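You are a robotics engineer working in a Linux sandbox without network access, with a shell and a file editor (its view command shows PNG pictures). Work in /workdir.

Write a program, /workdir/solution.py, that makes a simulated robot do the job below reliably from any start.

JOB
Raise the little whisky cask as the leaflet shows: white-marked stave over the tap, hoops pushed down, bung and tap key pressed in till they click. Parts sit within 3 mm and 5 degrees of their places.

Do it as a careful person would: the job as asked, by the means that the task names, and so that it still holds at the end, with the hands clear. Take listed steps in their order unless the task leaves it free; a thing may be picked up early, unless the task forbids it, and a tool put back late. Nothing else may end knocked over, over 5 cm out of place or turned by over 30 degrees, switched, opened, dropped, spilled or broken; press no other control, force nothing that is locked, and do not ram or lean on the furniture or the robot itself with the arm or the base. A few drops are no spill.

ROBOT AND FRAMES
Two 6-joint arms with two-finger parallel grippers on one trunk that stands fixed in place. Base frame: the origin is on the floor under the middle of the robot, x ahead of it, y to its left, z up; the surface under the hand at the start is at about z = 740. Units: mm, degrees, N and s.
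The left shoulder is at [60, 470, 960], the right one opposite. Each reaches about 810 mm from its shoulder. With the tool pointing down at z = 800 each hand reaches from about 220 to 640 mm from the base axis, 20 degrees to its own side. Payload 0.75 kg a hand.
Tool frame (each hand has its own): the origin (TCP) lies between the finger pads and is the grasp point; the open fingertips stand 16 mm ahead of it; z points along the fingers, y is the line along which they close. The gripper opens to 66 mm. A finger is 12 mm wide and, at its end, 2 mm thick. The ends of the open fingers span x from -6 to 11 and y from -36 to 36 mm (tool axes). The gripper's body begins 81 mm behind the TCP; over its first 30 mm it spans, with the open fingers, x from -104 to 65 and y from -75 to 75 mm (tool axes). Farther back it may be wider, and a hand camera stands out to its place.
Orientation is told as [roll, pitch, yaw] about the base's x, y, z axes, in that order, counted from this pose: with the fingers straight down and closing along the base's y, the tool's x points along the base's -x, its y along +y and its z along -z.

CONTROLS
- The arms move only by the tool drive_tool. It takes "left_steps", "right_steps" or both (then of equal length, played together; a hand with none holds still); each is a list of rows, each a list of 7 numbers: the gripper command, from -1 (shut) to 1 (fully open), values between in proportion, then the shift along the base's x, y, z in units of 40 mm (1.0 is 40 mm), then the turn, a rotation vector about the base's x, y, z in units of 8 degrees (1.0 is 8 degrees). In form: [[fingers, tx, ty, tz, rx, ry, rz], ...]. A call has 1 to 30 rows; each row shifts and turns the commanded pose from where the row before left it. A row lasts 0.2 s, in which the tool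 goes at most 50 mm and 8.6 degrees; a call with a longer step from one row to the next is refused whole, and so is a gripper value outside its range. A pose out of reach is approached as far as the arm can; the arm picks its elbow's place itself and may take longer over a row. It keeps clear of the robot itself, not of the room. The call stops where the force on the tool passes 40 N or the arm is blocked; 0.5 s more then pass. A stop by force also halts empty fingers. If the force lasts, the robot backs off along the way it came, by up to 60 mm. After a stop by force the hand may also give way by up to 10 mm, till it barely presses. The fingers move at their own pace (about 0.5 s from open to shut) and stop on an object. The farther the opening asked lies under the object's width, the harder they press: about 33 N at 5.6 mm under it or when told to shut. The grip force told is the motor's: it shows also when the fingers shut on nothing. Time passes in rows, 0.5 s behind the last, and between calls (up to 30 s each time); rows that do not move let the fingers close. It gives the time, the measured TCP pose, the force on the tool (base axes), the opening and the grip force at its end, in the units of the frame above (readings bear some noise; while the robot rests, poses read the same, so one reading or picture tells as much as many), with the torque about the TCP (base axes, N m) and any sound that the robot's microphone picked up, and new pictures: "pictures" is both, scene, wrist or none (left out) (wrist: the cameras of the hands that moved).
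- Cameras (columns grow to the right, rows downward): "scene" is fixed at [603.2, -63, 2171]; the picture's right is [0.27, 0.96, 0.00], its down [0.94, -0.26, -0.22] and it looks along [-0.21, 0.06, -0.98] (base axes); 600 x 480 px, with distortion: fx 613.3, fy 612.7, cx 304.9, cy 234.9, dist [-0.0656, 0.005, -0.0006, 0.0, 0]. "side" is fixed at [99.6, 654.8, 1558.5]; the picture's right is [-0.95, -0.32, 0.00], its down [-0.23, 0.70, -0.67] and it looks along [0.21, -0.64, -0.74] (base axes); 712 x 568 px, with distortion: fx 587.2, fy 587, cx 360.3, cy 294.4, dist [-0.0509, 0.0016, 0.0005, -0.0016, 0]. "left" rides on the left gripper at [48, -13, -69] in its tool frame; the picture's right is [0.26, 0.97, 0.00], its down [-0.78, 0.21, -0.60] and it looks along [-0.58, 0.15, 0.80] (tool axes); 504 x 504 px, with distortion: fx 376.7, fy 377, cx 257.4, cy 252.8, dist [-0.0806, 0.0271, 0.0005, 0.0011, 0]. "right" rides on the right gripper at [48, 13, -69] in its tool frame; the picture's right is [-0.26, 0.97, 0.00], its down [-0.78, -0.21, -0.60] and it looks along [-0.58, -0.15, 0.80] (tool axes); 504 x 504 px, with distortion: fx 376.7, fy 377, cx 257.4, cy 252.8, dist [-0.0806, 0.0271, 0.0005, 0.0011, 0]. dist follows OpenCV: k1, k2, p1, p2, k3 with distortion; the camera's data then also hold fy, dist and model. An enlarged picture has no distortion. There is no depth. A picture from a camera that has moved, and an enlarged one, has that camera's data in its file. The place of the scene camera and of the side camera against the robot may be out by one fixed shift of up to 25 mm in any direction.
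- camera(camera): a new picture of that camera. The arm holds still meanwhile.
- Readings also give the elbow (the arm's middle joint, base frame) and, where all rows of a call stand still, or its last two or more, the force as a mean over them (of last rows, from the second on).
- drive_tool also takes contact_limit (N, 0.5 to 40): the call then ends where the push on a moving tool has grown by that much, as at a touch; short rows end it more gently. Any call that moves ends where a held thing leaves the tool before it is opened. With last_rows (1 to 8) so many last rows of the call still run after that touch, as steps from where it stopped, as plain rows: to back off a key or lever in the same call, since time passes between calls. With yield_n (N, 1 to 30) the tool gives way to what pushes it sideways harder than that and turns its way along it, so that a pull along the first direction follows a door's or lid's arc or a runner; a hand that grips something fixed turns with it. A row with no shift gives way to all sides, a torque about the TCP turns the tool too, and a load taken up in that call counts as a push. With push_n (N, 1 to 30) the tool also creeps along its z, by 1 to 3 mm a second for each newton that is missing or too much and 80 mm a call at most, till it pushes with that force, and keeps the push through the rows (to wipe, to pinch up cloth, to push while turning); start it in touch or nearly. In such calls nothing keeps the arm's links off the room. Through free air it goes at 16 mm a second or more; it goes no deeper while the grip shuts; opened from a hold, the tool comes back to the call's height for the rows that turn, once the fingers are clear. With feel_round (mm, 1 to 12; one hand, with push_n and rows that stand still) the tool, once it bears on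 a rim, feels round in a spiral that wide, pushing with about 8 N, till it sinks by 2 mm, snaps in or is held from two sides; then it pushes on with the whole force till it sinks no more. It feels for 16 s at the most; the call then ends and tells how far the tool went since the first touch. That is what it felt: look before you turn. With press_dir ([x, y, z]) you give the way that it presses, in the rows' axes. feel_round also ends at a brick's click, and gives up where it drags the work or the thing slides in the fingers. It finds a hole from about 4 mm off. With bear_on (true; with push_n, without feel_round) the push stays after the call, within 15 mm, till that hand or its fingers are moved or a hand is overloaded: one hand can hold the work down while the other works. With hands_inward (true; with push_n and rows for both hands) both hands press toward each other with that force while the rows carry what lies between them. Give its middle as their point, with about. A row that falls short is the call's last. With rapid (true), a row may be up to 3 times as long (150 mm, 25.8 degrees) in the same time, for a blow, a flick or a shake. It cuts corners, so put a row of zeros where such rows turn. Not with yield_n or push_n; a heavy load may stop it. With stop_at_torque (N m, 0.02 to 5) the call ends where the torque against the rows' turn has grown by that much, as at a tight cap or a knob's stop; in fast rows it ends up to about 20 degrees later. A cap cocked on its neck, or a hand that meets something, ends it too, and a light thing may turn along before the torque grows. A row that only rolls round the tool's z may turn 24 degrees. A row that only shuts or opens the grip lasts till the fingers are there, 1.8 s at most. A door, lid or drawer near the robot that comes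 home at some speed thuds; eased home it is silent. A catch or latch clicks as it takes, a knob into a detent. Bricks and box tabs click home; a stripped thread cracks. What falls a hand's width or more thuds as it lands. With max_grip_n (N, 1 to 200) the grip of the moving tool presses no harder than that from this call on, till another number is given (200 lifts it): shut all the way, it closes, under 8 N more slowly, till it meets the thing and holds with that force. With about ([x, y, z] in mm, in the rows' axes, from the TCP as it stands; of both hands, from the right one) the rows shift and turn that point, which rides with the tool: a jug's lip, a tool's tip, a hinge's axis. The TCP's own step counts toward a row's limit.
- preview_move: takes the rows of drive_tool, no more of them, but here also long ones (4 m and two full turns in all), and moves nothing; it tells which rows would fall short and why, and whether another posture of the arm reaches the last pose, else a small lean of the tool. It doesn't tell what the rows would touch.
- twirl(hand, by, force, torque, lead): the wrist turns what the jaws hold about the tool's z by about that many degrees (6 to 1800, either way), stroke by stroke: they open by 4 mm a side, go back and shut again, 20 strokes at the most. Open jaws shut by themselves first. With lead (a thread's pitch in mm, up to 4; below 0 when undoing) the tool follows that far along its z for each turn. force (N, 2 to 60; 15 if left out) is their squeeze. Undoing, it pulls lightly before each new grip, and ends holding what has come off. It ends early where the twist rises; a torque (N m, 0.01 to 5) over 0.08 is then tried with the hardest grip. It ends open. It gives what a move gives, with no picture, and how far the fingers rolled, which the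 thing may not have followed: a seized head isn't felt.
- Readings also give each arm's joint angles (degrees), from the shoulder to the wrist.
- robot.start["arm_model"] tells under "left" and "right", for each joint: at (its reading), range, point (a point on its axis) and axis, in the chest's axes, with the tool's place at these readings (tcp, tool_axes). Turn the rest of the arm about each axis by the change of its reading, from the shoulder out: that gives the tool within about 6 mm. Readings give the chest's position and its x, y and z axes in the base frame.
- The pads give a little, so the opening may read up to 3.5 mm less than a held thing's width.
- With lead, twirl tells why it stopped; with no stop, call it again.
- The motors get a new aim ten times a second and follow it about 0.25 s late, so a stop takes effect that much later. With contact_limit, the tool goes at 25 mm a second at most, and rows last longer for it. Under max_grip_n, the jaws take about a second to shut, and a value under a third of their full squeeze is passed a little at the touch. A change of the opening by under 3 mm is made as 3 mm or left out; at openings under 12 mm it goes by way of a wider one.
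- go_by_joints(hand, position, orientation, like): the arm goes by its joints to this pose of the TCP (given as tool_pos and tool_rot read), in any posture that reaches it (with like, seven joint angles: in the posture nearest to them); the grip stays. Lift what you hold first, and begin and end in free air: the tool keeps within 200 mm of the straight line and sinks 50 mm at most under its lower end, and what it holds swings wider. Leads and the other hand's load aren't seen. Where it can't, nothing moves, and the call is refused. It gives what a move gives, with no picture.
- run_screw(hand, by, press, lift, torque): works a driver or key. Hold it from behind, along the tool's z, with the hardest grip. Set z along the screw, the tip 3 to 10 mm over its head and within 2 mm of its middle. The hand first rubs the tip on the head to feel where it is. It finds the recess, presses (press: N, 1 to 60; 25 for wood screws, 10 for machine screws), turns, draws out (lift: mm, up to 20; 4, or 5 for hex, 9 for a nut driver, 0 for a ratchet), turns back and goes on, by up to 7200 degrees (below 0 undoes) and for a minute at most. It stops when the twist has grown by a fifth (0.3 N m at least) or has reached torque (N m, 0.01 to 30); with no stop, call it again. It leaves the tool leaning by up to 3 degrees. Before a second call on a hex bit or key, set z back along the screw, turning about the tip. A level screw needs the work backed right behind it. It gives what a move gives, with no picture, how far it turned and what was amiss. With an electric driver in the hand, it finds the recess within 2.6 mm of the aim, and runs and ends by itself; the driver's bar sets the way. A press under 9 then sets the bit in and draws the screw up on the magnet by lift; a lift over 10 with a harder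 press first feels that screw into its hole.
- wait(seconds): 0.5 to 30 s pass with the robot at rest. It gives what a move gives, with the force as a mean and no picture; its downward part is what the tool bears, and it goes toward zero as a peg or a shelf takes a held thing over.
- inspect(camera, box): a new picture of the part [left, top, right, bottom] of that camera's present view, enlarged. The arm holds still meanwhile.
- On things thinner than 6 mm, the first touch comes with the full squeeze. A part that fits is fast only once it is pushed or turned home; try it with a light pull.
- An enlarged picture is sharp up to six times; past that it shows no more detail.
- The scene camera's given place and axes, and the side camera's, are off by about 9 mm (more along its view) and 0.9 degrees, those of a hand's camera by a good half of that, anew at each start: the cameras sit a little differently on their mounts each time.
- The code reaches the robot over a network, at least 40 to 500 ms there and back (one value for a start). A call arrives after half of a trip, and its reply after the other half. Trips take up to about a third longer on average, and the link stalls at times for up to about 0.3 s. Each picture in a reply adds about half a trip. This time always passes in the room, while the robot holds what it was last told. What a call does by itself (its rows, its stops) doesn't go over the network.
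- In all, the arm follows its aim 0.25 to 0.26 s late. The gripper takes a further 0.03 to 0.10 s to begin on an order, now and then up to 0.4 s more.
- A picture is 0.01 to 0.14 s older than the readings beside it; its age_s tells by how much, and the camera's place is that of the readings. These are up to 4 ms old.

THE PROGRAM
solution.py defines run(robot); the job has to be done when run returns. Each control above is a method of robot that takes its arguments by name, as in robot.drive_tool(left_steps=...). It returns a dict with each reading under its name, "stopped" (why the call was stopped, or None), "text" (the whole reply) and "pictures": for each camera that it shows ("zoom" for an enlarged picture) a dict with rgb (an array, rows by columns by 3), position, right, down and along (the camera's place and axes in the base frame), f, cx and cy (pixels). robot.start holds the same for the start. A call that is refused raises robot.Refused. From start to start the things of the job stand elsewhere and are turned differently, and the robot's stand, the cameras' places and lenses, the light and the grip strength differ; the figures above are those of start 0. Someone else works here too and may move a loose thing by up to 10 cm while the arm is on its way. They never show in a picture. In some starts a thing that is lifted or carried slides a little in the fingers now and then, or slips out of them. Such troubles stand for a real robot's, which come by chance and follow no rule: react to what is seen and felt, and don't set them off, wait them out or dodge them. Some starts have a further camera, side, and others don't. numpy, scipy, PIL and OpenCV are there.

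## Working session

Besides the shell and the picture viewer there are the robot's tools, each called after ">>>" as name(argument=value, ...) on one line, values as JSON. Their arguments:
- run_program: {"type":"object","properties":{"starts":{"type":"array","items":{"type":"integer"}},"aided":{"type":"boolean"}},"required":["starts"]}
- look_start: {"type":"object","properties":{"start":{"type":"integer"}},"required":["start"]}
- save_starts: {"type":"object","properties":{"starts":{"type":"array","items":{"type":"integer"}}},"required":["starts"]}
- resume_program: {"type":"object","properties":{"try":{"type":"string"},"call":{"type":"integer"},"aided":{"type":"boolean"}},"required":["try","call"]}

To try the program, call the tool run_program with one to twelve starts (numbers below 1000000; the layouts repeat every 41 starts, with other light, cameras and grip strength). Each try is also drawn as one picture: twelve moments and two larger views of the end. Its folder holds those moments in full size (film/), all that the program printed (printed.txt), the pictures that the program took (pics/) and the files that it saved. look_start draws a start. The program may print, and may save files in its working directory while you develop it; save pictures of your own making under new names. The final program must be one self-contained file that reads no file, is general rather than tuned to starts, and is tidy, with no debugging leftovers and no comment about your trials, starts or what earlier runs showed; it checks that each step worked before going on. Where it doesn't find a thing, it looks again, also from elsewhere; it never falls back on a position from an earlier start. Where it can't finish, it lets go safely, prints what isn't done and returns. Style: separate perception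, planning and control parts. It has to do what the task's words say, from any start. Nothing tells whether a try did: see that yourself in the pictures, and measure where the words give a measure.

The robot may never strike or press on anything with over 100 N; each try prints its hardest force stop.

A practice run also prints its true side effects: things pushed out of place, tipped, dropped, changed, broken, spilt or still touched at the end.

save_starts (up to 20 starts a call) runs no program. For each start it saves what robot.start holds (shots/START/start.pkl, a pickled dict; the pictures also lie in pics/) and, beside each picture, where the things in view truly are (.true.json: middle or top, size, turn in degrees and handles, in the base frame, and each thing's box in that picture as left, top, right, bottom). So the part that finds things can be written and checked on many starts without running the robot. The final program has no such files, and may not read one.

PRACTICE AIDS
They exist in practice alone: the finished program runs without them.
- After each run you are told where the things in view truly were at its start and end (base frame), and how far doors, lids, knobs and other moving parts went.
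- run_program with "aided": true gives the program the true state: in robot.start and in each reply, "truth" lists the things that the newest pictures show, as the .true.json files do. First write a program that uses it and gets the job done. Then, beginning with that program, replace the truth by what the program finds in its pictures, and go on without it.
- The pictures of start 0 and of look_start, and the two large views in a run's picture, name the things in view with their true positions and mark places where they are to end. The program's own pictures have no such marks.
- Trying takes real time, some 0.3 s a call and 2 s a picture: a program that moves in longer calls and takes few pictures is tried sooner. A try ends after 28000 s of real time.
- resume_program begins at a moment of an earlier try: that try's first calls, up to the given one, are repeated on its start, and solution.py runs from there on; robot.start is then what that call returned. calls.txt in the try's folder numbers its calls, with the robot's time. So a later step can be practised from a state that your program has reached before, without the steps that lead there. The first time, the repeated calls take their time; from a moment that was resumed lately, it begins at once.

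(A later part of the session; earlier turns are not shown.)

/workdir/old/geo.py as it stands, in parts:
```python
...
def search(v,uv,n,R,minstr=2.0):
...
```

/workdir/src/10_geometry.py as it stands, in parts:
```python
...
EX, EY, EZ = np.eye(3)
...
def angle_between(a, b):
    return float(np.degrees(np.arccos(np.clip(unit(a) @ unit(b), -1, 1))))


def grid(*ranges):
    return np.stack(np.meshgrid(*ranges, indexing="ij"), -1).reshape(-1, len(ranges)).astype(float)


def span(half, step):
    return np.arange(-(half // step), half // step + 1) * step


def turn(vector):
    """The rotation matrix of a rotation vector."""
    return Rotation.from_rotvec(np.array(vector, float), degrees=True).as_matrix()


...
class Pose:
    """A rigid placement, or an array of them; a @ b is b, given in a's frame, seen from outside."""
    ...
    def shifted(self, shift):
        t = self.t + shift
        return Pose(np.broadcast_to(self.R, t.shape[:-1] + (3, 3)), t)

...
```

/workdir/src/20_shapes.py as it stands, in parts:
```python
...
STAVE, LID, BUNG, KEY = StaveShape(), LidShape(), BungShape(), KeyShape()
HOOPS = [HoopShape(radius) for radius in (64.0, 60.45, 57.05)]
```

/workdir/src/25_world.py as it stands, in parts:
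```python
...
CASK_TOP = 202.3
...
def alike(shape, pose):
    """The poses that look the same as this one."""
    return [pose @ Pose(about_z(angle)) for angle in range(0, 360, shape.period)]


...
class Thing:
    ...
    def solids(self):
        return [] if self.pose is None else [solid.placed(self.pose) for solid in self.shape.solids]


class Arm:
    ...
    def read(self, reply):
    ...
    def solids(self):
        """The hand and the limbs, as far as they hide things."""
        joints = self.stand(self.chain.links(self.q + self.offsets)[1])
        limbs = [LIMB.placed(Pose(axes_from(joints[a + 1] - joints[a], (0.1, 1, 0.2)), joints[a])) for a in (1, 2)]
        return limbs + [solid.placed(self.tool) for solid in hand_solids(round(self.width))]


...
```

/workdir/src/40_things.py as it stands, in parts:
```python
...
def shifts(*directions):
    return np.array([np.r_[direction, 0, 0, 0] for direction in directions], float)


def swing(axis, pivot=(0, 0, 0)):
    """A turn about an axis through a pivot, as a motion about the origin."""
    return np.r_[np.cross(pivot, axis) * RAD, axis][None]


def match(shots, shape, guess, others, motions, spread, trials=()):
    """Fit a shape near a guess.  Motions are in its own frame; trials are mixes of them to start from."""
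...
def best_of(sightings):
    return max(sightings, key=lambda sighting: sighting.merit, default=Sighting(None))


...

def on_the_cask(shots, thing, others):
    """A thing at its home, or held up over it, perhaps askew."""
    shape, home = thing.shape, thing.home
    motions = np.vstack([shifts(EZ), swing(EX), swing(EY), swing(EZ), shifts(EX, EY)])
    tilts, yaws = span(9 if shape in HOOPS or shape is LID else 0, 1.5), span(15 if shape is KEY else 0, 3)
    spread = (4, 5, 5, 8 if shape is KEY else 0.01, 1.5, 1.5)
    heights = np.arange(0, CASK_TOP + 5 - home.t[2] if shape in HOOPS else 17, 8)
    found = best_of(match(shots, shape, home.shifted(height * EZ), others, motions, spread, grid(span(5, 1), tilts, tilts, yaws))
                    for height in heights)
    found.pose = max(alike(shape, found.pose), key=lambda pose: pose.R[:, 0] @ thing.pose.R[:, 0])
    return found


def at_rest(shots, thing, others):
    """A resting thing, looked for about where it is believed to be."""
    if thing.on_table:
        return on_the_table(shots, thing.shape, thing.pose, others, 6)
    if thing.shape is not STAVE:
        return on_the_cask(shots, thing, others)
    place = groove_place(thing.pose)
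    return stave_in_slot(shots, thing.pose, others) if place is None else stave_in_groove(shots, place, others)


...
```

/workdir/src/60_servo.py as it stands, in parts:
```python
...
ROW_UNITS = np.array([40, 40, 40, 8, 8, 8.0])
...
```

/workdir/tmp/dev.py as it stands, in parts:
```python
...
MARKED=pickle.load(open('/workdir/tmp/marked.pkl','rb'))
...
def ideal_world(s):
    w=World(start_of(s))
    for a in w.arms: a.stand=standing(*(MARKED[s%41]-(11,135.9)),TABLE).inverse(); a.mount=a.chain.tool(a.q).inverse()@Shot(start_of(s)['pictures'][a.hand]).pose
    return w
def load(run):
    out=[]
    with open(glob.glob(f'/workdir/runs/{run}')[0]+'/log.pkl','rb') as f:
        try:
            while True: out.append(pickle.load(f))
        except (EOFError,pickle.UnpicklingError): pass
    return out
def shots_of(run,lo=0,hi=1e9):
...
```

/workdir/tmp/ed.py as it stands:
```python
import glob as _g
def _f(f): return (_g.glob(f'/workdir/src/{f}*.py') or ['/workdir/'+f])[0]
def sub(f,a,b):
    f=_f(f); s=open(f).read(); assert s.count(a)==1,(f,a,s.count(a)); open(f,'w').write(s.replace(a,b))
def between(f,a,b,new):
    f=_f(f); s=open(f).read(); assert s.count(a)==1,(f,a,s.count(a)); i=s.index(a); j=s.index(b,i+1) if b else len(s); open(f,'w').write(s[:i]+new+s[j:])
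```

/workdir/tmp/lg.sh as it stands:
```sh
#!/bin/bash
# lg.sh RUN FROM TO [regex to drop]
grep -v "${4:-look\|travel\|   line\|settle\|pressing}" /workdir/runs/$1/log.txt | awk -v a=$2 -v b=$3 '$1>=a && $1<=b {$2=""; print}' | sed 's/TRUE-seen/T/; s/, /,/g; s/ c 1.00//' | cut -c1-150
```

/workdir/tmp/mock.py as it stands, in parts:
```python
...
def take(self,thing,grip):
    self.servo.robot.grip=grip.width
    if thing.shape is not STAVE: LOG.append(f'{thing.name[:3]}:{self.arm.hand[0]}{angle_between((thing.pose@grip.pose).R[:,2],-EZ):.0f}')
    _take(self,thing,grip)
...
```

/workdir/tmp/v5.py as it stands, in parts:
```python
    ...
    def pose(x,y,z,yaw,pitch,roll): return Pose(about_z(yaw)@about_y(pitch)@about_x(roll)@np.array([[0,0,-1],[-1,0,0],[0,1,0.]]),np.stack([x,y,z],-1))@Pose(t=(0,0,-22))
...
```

```bash
cd /workdir; python - <<'E'
exec(open('tmp/ed.py').read())
between('40_things','def on_the_cask','def at_rest','''def on_the_cask(shots, thing, others):
    """A thing at its home, or held up over it, perhaps askew."""
    shape, home = thing.shape, thing.home
    motions = np.vstack([shifts(EZ), swing(EX), swing(EY), swing(EZ), shifts(EX, EY)])
    spread = (4, 5, 5, 8 if shape is KEY else 0.01, 1.5, 1.5)

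    def fit(guess, tilt):
        trials = grid(span(5, 1), span(tilt, 1.5), span(tilt, 1.5), span(15 if shape is KEY else 0, 3))
        return match(shots, shape, guess, others, motions, spread, trials)

    heights = np.arange(0, CASK_TOP + 5 - home.t[2] if shape in HOOPS else 17, 8)
    found = best_of(fit(home.shifted(height * EZ), 9 if shape in HOOPS or shape is LID else 0) for height in heights)
    if shape in HOOPS and found.support < 0.78:
        askew = [Pose(turn(12 * np.cross(EZ, low)), home.t + height * EZ + 2 * low)
                 for low in map(heading, range(0, 360, 45)) for height in (9, 19)]
        found = best_of([found] + [fit(guess, 6) for guess in askew])
    found = best_of([found, fit(found.pose, 1.5)])
    found.pose = max(alike(shape, found.pose), key=lambda pose: pose.R[:, 0] @ thing.pose.R[:, 0])
    return found


''')
E
cat > tmp/b11.py <<'E'
exec(open('/workdir/tmp/dev.py').read())
def world_of(sh,s):
    w=ideal_world(s)
    for t,(nm,p,sure) in zip(w.things,sh.d['things']): t.pose=p and Pose(*p); t.sure=sure
    return w
if __name__=='__main__':
  for s in map(int,sys.argv[1:]):
    L=[l.split() for l in open(f'/workdir/runs/017_start{s}/log.txt') if 'at_rest small hoop 2' in l]; ns=[int(l[0]) for l in L][:6]
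    S=shots_of(f'017_start{s}',ns[0]-6,ns[-1]); off=np.r_[MARKED[s]-(11,135.9),740]
    for n,l in zip(ns,L):
        shots=[x for x in S if x.n<=n][-2:]; w=world_of(shots[-1],s); t=w.hoops[2]; t.pose=t.home; t0=time.time()
        f=on_the_cask(shots,t,w.solids([t])); tr=[x for x in shots[-1].d['truth'] if 'small' in x['name']]
        print(s,n,'old',l[7],'new %.2f'%f.support,f.count,f.pose.t.round(1),'tilt %.0f'%angle_between(f.pose.R[:,2],EZ),tr and ((tr[0]['centre']-off-f.pose(7*EZ)).round(1),tr[0]['tilt']),'%.1fs'%(time.time()-t0))
E
(timeout 570 python tmp/b11.py 3 4 5 > tmp/o0.txt 2>&1 & timeout 570 python tmp/b11.py 6 10 14 > tmp/o1.txt 2>&1; wait); cat tmp/o0.txt tmp/o1.txt
```

```text
3 642 old 0.88 new 0.88 334 [ -0.7  -1.2 200.9] tilt 1 (array([-0.3,  1. ,  0.1]), 1) 0.4s
3 657 old 0.89 new 0.88 293 [  0.2  -1.6 194.9] tilt 10 (array([ 0.2,  0.7, -0.8]), 11) 0.4s
3 686 old 0.46 new 0.89 311 [ -2.8  -0.  196. ] tilt 8 (array([-0.1,  1. ,  0.1]), 8) 1.4s
3 690 old 0.65 new 0.84 307 [ -2.7  -0.1 195.9] tilt 9 (array([-0.2,  1.1,  0.2]), 8) 1.4s
3 711 old 0.67 new 0.84 309 [ -3.2  -0.2 196.7] tilt 7 (array([ 0.1,  1.2, -0.6]), 7) 1.4s
3 725 old 0.84 new 0.87 313 [ -2.8  -0.5 196.9] tilt 7 (array([-0.4,  0.4, -0.8]), 7) 0.4s
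4 628 old 0.92 new 0.91 310 [ -0.2   0.6 199.7] tilt 1 (array([ 0.1,  1.2, -0.7]), 0) 0.4s
4 642 old 0.83 new 0.84 290 [ -1.7  -1.3 194.5] tilt 11 (array([-0.3,  1.1, -0.3]), 11) 0.4s
4 653 old 0.85 new 0.85 290 [ -1.3  -1.1 194.8] tilt 11 (array([-0.7,  1. , -0.7]), 11) 0.4s
4 663 old 0.85 new 0.84 292 [ -1.3  -1.  194.7] tilt 11 (array([ 0.2,  0.9, -0.6]), 11) 0.4s
4 694 old 0.51 new 0.86 295 [ -3.1  -2.2 195.6] tilt 17 (array([ 0. ,  0.9, -0.3]), 17) 1.4s
4 710 old 0.45 new 0.88 284 [ -3.3  -2.  194.3] tilt 16 (array([ 0. ,  0.6, -1. ]), 16) 1.4s
5 589 old 0.85 new 0.85 307 [ -0.5   0.2 199.6] tilt 0 (array([-0.4,  0.7, -0.6]), 0) 0.4s
5 604 old 0.41 new 0.85 324 [  1.9  -4.8 195.9] tilt 17 (array([-0. ,  0.4, -0.5]), 17) 1.4s
6 682 old 0.76 new 0.76 312 [  0.2   0.  200.6] tilt 1 (array([-0.2,  0.8, -0.6]), 1) 1.4s
6 698 old 0.87 new 0.86 298 [ -0.5  -2.1 195.3] tilt 9 (array([-0.3,  1. , -0.2]), 9) 0.4s
6 723 old 0.50 new 0.84 300 [ -2.    1.3 198.7] tilt 5 (array([ 0.6,  0.4, -0.6]), 4) 1.4s
6 727 old 0.83 new 0.84 311 [ -2.1   1.3 198.7] tilt 5 (array([ 0.6,  0.4, -0.6]), 4) 0.4s
6 743 old 0.37 new 0.80 269 [  1.1  -3.8 194.3] tilt 19 (array([-0.2,  0.7, -0.9]), 19) 1.4s
10 778 old 0.83 new 0.82 329 [ -0.5  -0.4 199.8] tilt 2 (array([0.5, 0. , 0.2]), 2) 0.4s
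10 799 old 0.49 new 0.89 267 [ -1.4  -1.8 191.7] tilt 15 (array([ 0.6,  0.1, -0.4]), 15) 1.4s
14 591 old 0.82 new 0.83 314 [ -0.   -1.2 200.4] tilt 1 (array([ 0.1,  1.2, -0.3]), 1) 0.4s
14 604 old 0.48 new 0.89 290 [  2.5   1.8 195.1] tilt 14 (array([0.3, 0.9, 0.1]), 14) 1.4s
```

```bash
cd /workdir; for s in 0 1 2 3 4 5 6 10 14 21; do awk '/before fitting the small/{f=1} f' runs/017_start$s/log.txt | grep "TAKE\|in_fingers\|lowered" | head -3 | cut -c13-90 | sed 's/, /,/g; s/ c 1.00//; s/TRUE.*//; s/small hoop//;s/slant \([0-9]*\).*/slant \1/' | tr '\n' ' '; echo; done; for s in 5 14 3 4; do awk '/before fitting the small/{f=1} f' runs/017_start$s/log.txt | grep -m1 -B3 "lowered" | cut -c13-100 | head -3;  awk '/before fitting the small/{f=1} f' runs/017_start$s/log.txt | grep -m1 -A5 "PRESS" | cut -c13-100; done
```

```text
TAKE left  grip 9 slant 11  in_fingers 2 sup 0.91 n 202 [-0.5,-1.9,1.0,0.0,0.7,1.0]   lowered True [0.4,-0.6,0.6,-0.1,0.1,0.1] 
TAKE left  grip 8 slant 11  in_fingers 2 sup 0.80 n 182 [0.3,-0.8,-1.5,0.0,-1.7,0.5]   lowered True [0.4,0.2,-0.4,-0.0,-0.1,-0.1] 
TAKE left  grip 9 slant 11  in_fingers 2 sup 0.87 n 208 [-0.4,-1.2,0.4,-0.3,0.0,0.6]   lowered True [-0.6,-0.0,-0.9,0.1,-0.0,-0.0] 
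TAKE left  grip 12 slant 11  in_fingers 2 sup 0.80 n 179 [-0.1,0.4,-0.0,-0.1,0.0,-0.2]   lowered True [1.5,-0.6,1.1,-0.1,-0.1,0.1] 
TAKE left  grip 12 slant 11  in_fingers 2 sup 0.91 n 188 [0.1,-0.3,-1.1,-0.1,-1.0,0.1]   lowered True [0.2,0.8,0.2,0.0,0.0,-0.0] 
TAKE left  grip 9 slant 11  in_fingers 2 sup 0.76 n 184 [-0.1,-2.7,0.8,-0.2,0.7,1.3]   lowered True [0.0,-0.1,0.7,0.0,0.0,0.1] 
TAKE left  grip 9 slant 11  in_fingers 2 sup 0.80 n 198 [0.2,-0.2,-0.6,0.1,-0.4,0.1]   lowered True [0.0,0.4,0.7,0.1,-0.0,0.2] 
TAKE left  grip 8 slant 11  in_fingers 2 sup 0.86 n 182 [0.2,0.9,-1.2,0.1,-0.9,-0.4]   lowered True [0.7,-0.4,-1.7,-0.2,-0.2,-0.0] 
TAKE left  grip 12 slant 11  in_fingers 2 sup 0.83 n 188 [0.2,-0.2,-0.7,-0.0,-1.2,0.0]   lowered True [-0.0,-0.8,0.6,-0.1,-0.2,-0.2] 
TAKE left  grip 5 slant 30  in_fingers 2 sup 0.80 n 206 [-0.3,-2.1,1.0,-0.0,0.3,1.1]   lowered True [0.1,-1.0,1.5,-0.2,-0.3,-0.1] 
   line left err [-0.9, -0.1, 1.3] F [0.3, -1.1, 1.2] w 1.4
   settle err [0.2, 0.1, -0.4, -0.0, -0.0, 0.0]
   line left err [0.1, -0.1, 1.8] F [0.9, -0.6, 4.0] w 1.4
 PRESS [-0.0, 0.0, -26.0] at [27.4, -47.2, 215.9] r 54.6 16.8
   pressing [424.1, 137.2, 966.1] F [-0.3, 0.8, 4.7] w 0.0
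   pressing [424.4, 136.6, 959.4] F [2.7, -1.7, 9.3] w 0.0
   pressing [422.5, 135.5, 950.4] F [1.9, -1.5, 7.2] w 0.0
   pressing [421.5, 134.9, 947.1] F [2.7, -4.8, 1.7] w 0.0
 pressed to [23.3, -50.3, 193.4] r 55.5 click False
   line left err [0.0, 0.1, -1.1] F [7.1, -8.0, 0.9] w 1.1
   settle err [0.0, 0.1, -1.1, 0.0, -0.0, 0.0]
   line left err [-0.3, -0.7, 1.8] F [1.9, -2.5, 2.7] w 1.1
 PRESS [-0.0, -0.0, -26.0] at [27.8, 46.3, 217.6] r 54.0 18.2
   pressing [484.5, 155.0, 965.7] F [-5.9, 4.3, 1.8] w 0.0
   pressing [485.5, 156.5, 956.9] F [1.9, -1.0, 6.9] w 0.0
   pressing [486.7, 156.6, 954.7] F [0.9, 1.0, 4.9] w 0.0
   pressing [486.3, 157.4, 953.1] F [-2.1, 0.8, -1.4] w 0.0
 pressed to [29.4, 51.4, 197.7] r 59.2 click False
   line left err [0.7, -0.5, -0.3] F [-0.1, -1.1, 0.9] w 1.4
   settle err [0.1, 0.1, -0.6, 0.1, 0.0, -0.0]
   line left err [1.3, -0.6, 2.2] F [0.4, 0.6, 4.9] w 1.4
 PRESS [0.0, 0.0, -26.0] at [-0.3, -56.2, 217.4] r 56.2 17.5
   pressing [394.2, 77.4, 965.2] F [-2.5, 3.6, 1.5] w 0.0
   pressing [394.6, 76.4, 960.8] F [0.9, -0.4, 6.6] w 0.0
   pressing [394.4, 75.8, 955.7] F [2.3, -2.4, 5.7] w 0.0
   pressing [394.5, 75.6, 955.4] F [-0.1, 0.4, 0.7] w 0.0
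 pressed to [-1.9, -56.6, 198.9] r 56.6 click False
   line left err [-0.5, 1.0, -0.2] F [0.0, -1.6, 1.5] w 1.4
   settle err [-0.2, 0.5, -0.6, 0.1, -0.1, 0.0]
   line left err [0.3, 0.7, 1.4] F [0.6, -0.1, 3.6] w 1.4
 PRESS [0.0, 0.0, -26.0] at [-27.8, -47.4, 216.9] r 54.9 18.0
   pressing [319.6, 40.9, 961.9] F [-1.5, -2.9, 3.1] w 0.0
   pressing [317.7, 39.1, 951.1] F [-0.5, 0.1, 3.8] w 0.0
   pressing [317.8, 39.0, 951.6] F [-2.3, -4.3, -1.4] w 0.0
 pressed to [-30.3, -51.6, 198.9] r 59.8 click False
   line right err [-0.9, 0.1, -0.4] F [4.1, 7.9, 0.7] w 0.0
```

```bash
cd /workdir; grep -n "CHEST" src/20*.py; tmp/lg.sh 017_start7 90 700 "look\|travel\|   line\|settle\|pressing\|shut\|in_fing" | grep -n "stave[0-9]*>\(6\|10\) \|MISHAP\|PUSH" | cut -d: -f2- | awk '!s[$2$3]++ || /TAKE|PUSH/' | head -20; grep -h -c "PUSH_IN" runs/017*/log.txt | tr '\n' ' '
```

```text
126:    LENGTH, THICKNESS, CHEST = 140.0, 9.0, (0, -4.5, 96)
254  TAKE left stave6>6 grip 97 slant 35 [11.0,246.9,5.0] yaw 0 tilt 0
257  at_rest stave6>6 1 sup 1.00 n 37 [11.0,246.9,5.0] yaw 0 tilt 0 T [-0.0,-0.0,-0.0] tilt 0
279  TAKE left stave8>10 grip 40 slant 35 [11.0,283.9,5.0] yaw 0 tilt 0
281  at_rest stave8>10 1 sup 0.91 n 35 [11.1,283.9,5.0] yaw 0 tilt 0 T [-0.1,-0.0,0.0] tilt 0
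408  MISHAP no hand gets to a stave that stands off
0 0 1 0 1 0 0 0 0 1 0 0 
```

```bash
cd /workdir; tmp/lg.sh 017_start7 254 700 "look\|travel\|   line\|settle\|pressing\|shut" | awk '$1<305 || $1>390' | grep "stave[0-9]*>\(6\|10\) \|MISHAP\|PUSH\|lowered\|TAKE\|in_fing" | cut -c1-125| head -32
```

```text
254  TAKE left stave6>6 grip 97 slant 35 [11.0,246.9,5.0] yaw 0 tilt 0
257  at_rest stave6>6 1 sup 1.00 n 37 [11.0,246.9,5.0] yaw 0 tilt 0 T [-0.0,-0.0,-0.0] tilt 0
268  in_fingers 2 sup 0.89 n 71 [0.7,-0.3,-0.1,-0.0,-0.4,0.1] T [0.2,0.6,-0.2] tilt 3
275  lowered True [0.1,0.7,0.1,0.2,-0.1,0.0]
279  at_rest stave6>6 1 sup 0.80 n 30 home[1.1,-0.0,-0.0,-0.0,0.0,0.0] T [-0.3,0.8,-0.3] tilt 5
279  TAKE left stave8>10 grip 40 slant 35 [11.0,283.9,5.0] yaw 0 tilt 0
281  at_rest stave8>10 1 sup 0.91 n 35 [11.1,283.9,5.0] yaw 0 tilt 0 T [-0.1,-0.0,0.0] tilt 0
292  in_fingers 2 sup 0.74 n 46 [0.0,0.6,0.7,0.3,-0.2,0.1] T [0.4,0.4,-0.2] tilt 3
297  lowered True [0.6,-0.1,0.5,-0.3,-0.3,0.1]
301  at_rest stave8>10 1 sup 0.85 n 39 home[-0.5,-0.3,-0.0,0.0,0.0,1.3] T [0.4,0.5,-0.3] tilt 5
301  TAKE left stave5>2 grip 16 slant 25 [75.0,209.9,5.0] yaw 0 tilt 0
394  in_fingers 2 sup 0.94 n 64 [3.6,-0.3,-0.3,-0.0,-1.9,0.1] T [0.6,0.3,-1.0] tilt 4
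404  lowered True [-0.6,-0.7,0.3,-0.2,0.1,0.1]
408  at_rest stave6>6 1 sup 0.96 n 25 home[-1.7,-0.5,-0.4,5.0,-0.0,-0.2] T [-0.0,0.7,-0.2] tilt 0
408  MISHAP no hand gets to a stave that stands off
408  TAKE left stave7>8 grip 33 slant 15 [75.0,246.9,5.0] yaw 0 tilt 0
424  in_fingers 2 sup 0.82 n 61 [0.5,-0.4,-0.3,-0.0,-0.5,-0.2] T [0.1,0.7,0.2] tilt 3
429  lowered True [0.4,0.1,-0.2,-0.2,-0.3,0.2]
433  MISHAP no hand gets to a stave that stands off
433  TAKE left stave9>9 grip 32 slant 15 [75.0,283.9,5.0] yaw 0 tilt 0
450  in_fingers 2 sup 0.72 n 74 [-3.1,0.0,-0.7,-0.0,2.5,0.4] T [-0.2,0.1,0.5] tilt 4
460  lowered False [3.2,-4.5,10.7,-3.0,-0.9,-0.4]
465  in_fingers 2 sup 0.70 n 77 [2.1,-1.2,-0.2,-0.5,-0.9,0.4] T [0.6,0.9,0.4] tilt 4
471  lowered False [5.5,-4.7,10.6,-3.0,-1.2,-0.3]
476  in_fingers 2 sup 0.68 n 78 [3.1,-0.1,-0.1,-0.1,-1.4,0.5] T [0.0,1.0,0.4] tilt 4
483  lowered False [7.1,-5.9,11.0,-2.8,-1.3,0.0]
488  in_fingers 2 sup 0.67 n 76 [3.8,-0.3,0.1,-0.1,-1.5,0.1] T [0.2,0.3,-0.1] tilt 4
499  lowered True [-1.0,0.3,-0.7,-0.2,-0.1,0.3]
503  at_rest stave8>10 1 sup 0.90 n 42 home[4.0,-0.7,-0.4,5.1,-0.1,2.6] T [-0.4,0.9,-0.3] tilt 0
503  MISHAP no hand gets to a stave that stands off
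503  TAKE left stave1>11 grip 16 slant 25 [75.0,135.9,5.0] yaw 0 tilt 0
519  in_fingers 2 sup 0.88 n 48 [0.9,0.7,0.7,0.4,-0.2,-0.1] T [0.9,0.7,-0.8] tilt 2
```

```bash
cd /workdir; cat > tmp/b12.py <<'E'
import re,glob,sys
import numpy as np
offs=[];n=0
for f in sorted(glob.glob(f'/workdir/runs/{sys.argv[1]}*/log.txt')):
    cur={}; take=None; T=None
    for l in open(f):
        m=re.search(r'at_rest stave\d+>(\d+) .*home\[([^\]]*)\](?: TRUE-seen (\[.*\]))?',l)
        if m and 'BAD' not in l: cur[int(m[1])]=eval(m[2])
        m=re.search(r'TAKE (\w+) stave\d+>(\d+) grip (\d+) slant (\d+)',l)
        if m: take=m; n+=1
        elif 'TAKE' in l: take=None
        m=re.search(r'in_fingers.*TRUE-seen (\[.*\])',l)
        if m: T=np.array(eval(m[1]))
        if 'lowered False' in l and take:
            k=int(take[2]); a=np.radians(270+30*k); tx=None if T is None else (round(T[0]*np.cos(a)+T[1]*np.sin(a),1))
            print(f[14:-8],l.split()[0],take[1][0],'place',k,'slant',take[4],l[l.index('['):].strip().replace(' ',''),'nb',[cur.get((k+d)%12,[None])[0] for d in (-1,1)],'trueoff',tx)
        if 'before fitting the large' in l: offs.append([cur[k][0] for k in range(12)])
print(n); print(np.round(offs,1))
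E
python tmp/b12.py 017; grep -n "class StaveShape" -A14 src/20_shapes.py
```

```text
017_start32 205 l place 2 slant 45 [2.0,-5.0,6.2,-0.3,-1.9,0.2] nb [None, 1.5] trueoff 1.7
017_start7 378 l place 7 slant 20 [5.6,-4.6,10.7,-2.3,0.5,0.4] nb [1.1, None] trueoff 0.6
017_start7 389 l place 7 slant 20 [3.4,-4.8,11.1,-2.1,0.8,0.2] nb [1.1, None] trueoff -0.6
017_start7 460 l place 9 slant 15 [3.2,-4.5,10.7,-3.0,-0.9,-0.4] nb [-0.3, -0.5] trueoff 0.2
017_start7 471 l place 9 slant 15 [5.5,-4.7,10.6,-3.0,-1.2,-0.3] nb [-0.3, -0.5] trueoff -0.6
017_start7 483 l place 9 slant 15 [7.1,-5.9,11.0,-2.8,-1.3,0.0] nb [-0.3, -0.5] trueoff 0.0
157
[[ 0.  -0.1  1.  -0.   1.   1.3  0.4 -0.1  1.3  0.9  0.1 -0.8]
 [ 0.4  1.3  0.1  0.   0.9  0.6 -0.5  0.5  0.2 -0.2 -0.5  0.6]
 [ 0.9  0.1  0.8  1.6  0.4  0.1 -0.4 -0.3 -1.4 -0.4  0.6 -0.2]
 [ 0.7  0.6  2.1  1.1  1.3  0.9  0.5  0.1 -0.2 -1.2  0.   0.9]
 [ 1.1 -0.3  1.1  0.5  1.   1.4 -0.1 -1.  -0.8 -1.1 -0.2  1.4]
 [ 2.5 -0.9  0.8  0.9 -0.6 -1.4 -0.8 -1.9 -0.9  0.4 -0.5  0.8]
 [-0.  -0.5  0.8 -0.4  0.9  0.7  0.2 -0.2  0.8  0.2 -0.8  0.8]
 [ 0.  -0.9 -0.4 -0.7  0.9  0.5 -0.3 -0.  -1.1 -0.8  0.2  0.4]
 [ 0.8 -0.2 -1.4  0.  -0.5  0.8  0.9 -0.9  0.1  0.6  1.6  0.8]
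 [-2.2 -0.8 -1.5 -0.2  0.6 -0.   0.4 -0.6 -1.1 -1.1 -0.5 -0. ]]
124:class StaveShape(Shape):
125-    """The origin is in the middle of the foot; z runs to the narrow top, the rounded side faces -y."""
126-    LENGTH, THICKNESS, CHEST = 140.0, 9.0, (0, -4.5, 96)
127-
128-    def __init__(self):
129-        def section(outer, inner, z):
130-            return np.array([[-inner, 4.5, z], [inner, 4.5, z], [outer, -2.4, z], [outer / 2, -4.0, z],
131-                             [0, -4.5, z], [-outer / 2, -4.0, z], [-outer, -2.4, z]])
132-        top, foot = section(13.75, 11.6, self.LENGTH), section(16.6, 14.9, 0.0)
133-        sides = [line(top[k], foot[k], 12) for k in (0, 1, 2, 6)]
134-        self.fixed_edges = np.vstack([outline(top, 3.5), outline(foot, 5), *sides])
135-        self.solids = [Solid(np.vstack([top, foot]))]
136-        self.skin = np.vstack([top, foot, *[side[:, :3] for side in sides]])
137-        self.marks = np.outer((0, self.LENGTH), EZ)
138-        sketch = outline(np.array([top[2], foot[2], foot[6], top[6]]), 7)
```

```bash
cd /workdir; tmp/lg.sh 017_start7 451 471 "look\|travel" | cut -c1-90; python - <<'E'
exec(open('/workdir/tmp/dev.py').read())
for kind,n,d in load('017_start7'):
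    if kind=='call' and 451<=n<=460 and d['name']=='drive_tool':
        r=np.array(d['args']['left_steps'])[:,1:].sum(0)*ROW_UNITS; print(n,r,d['reply']['left_tool_pos'],d['reply']['left_joint angles'])
E
```

```text
451  line left err [-0.5,-0.3,0.1] F [-5.2,7.3,-2.1] w 7.6
451  settle err [-0.5,-0.3,0.1,0.0,0.2,-0.2]
452  line left err [0.2,-1.1,0.6] F [-6.2,8.2,-2.4] w 7.6
457  settle err [0.7,0.0,0.2,0.3,-0.0,0.1]
458  line left err [0.2,1.9,0.4] F [-6.2,8.3,-2.8] w 7.6
459  line left err [0.5,0.1,12.6] F [3.4,-5.3,8.6] w 7.6
460  line left err [0.9,-0.1,13.0] F [-5.3,5.9,12.6] w 7.6
460  lowered False [3.2,-4.5,10.7,-3.0,-0.9,-0.4]
461  line left err [-1.4,-0.6,-2.8] F [-5.3,7.8,-2.4] w 7.6
462  line left err [0.8,0.2,-2.5] F [6.6,-9.3,0.1] w 7.6
465  in_fingers 2 sup 0.70 n 77 [2.1,-1.2,-0.2,-0.5,-0.9,0.4] T [0.6,0.9,0.4] tilt 4
466  line left err [-0.0,-0.6,-1.3] F [7.7,-7.5,1.3] w 7.6
466  settle err [-0.0,-0.6,-1.3,0.3,0.2,0.1]
467  line left err [-1.0,0.6,0.2] F [-5.6,7.0,-3.2] w 7.6
468  settle err [-0.8,0.1,-0.2,-0.1,0.0,-0.0]
469  line left err [1.5,2.1,-0.4] F [-5.2,8.5,-2.3] w 7.6
470  line left err [1.7,0.1,12.5] F [4.2,-5.3,8.0] w 7.6
471  line left err [2.4,-0.3,12.8] F [-5.1,8.0,12.7] w 7.8
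471  lowered False [5.5,-4.7,10.6,-3.0,-1.2,-0.3]
451 [ 4.08  2.98 -0.31  0.13  2.87  0.2 ] [448.8, 51.4, 967.9] [51.8, 41.1, 0.0, 46.5, -13.7, 84.4, -132.3]
452 [ -1.7  -11.31   0.33   0.02  -0.24   0.11] [449.4, 40.6, 968.4] [52.5, 44.1, 0.0, 40.8, -13.7, 87.0, -132.1]
453 [ 0.3   2.51 14.06 -0.99 -0.77  0.12] [449.9, 41.9, 968.8] [52.5, 44.1, 0.0, 40.8, -14.1, 87.3, -131.7]
454 [-0.76 -0.62 -0.31 -0.06  0.2  -0.31] [449.8, 41.9, 968.8] [52.5, 44.1, 0.0, 40.8, -14.1, 87.3, -132.0]
455 [ 0.04 -0.04 -0.13 -0.07  0.02  0.07] [449.9, 41.7, 968.0] [52.5, 44.1, 0.0, 40.9, -14.1, 87.1, -132.0]
456 [-0.1  -0.06 -0.1  -0.05  0.01 -0.04] [449.9, 41.7, 968.0] [52.5, 44.1, 0.0, 40.9, -14.1, 87.1, -132.0]
457 [-0.11 -0.07 -0.02 -0.04  0.02 -0.02] [449.9, 41.7, 968.0] [52.5, 44.1, 0.0, 40.9, -14.1, 87.1, -132.0]
458 [ -0.69  -7.51 -15.29   0.84   0.79   0.05] [449.4, 38.5, 967.0] [52.7, 44.6, 0.0, 40.1, -14.0, 87.2, -131.7]
459 [ 0.96  3.3  -6.92 -1.03 -0.84 -0.1 ] [449.6, 38.4, 958.4] [52.6, 42.9, 0.0, 45.0, -14.0, 82.8, -131.3]
460 [ -0.88  -0.81 -20.39   1.49   1.22  -0.08] [450.0, 38.2, 958.0] [52.6, 42.9, 0.0, 45.2, -14.0, 82.5, -131.4]
```

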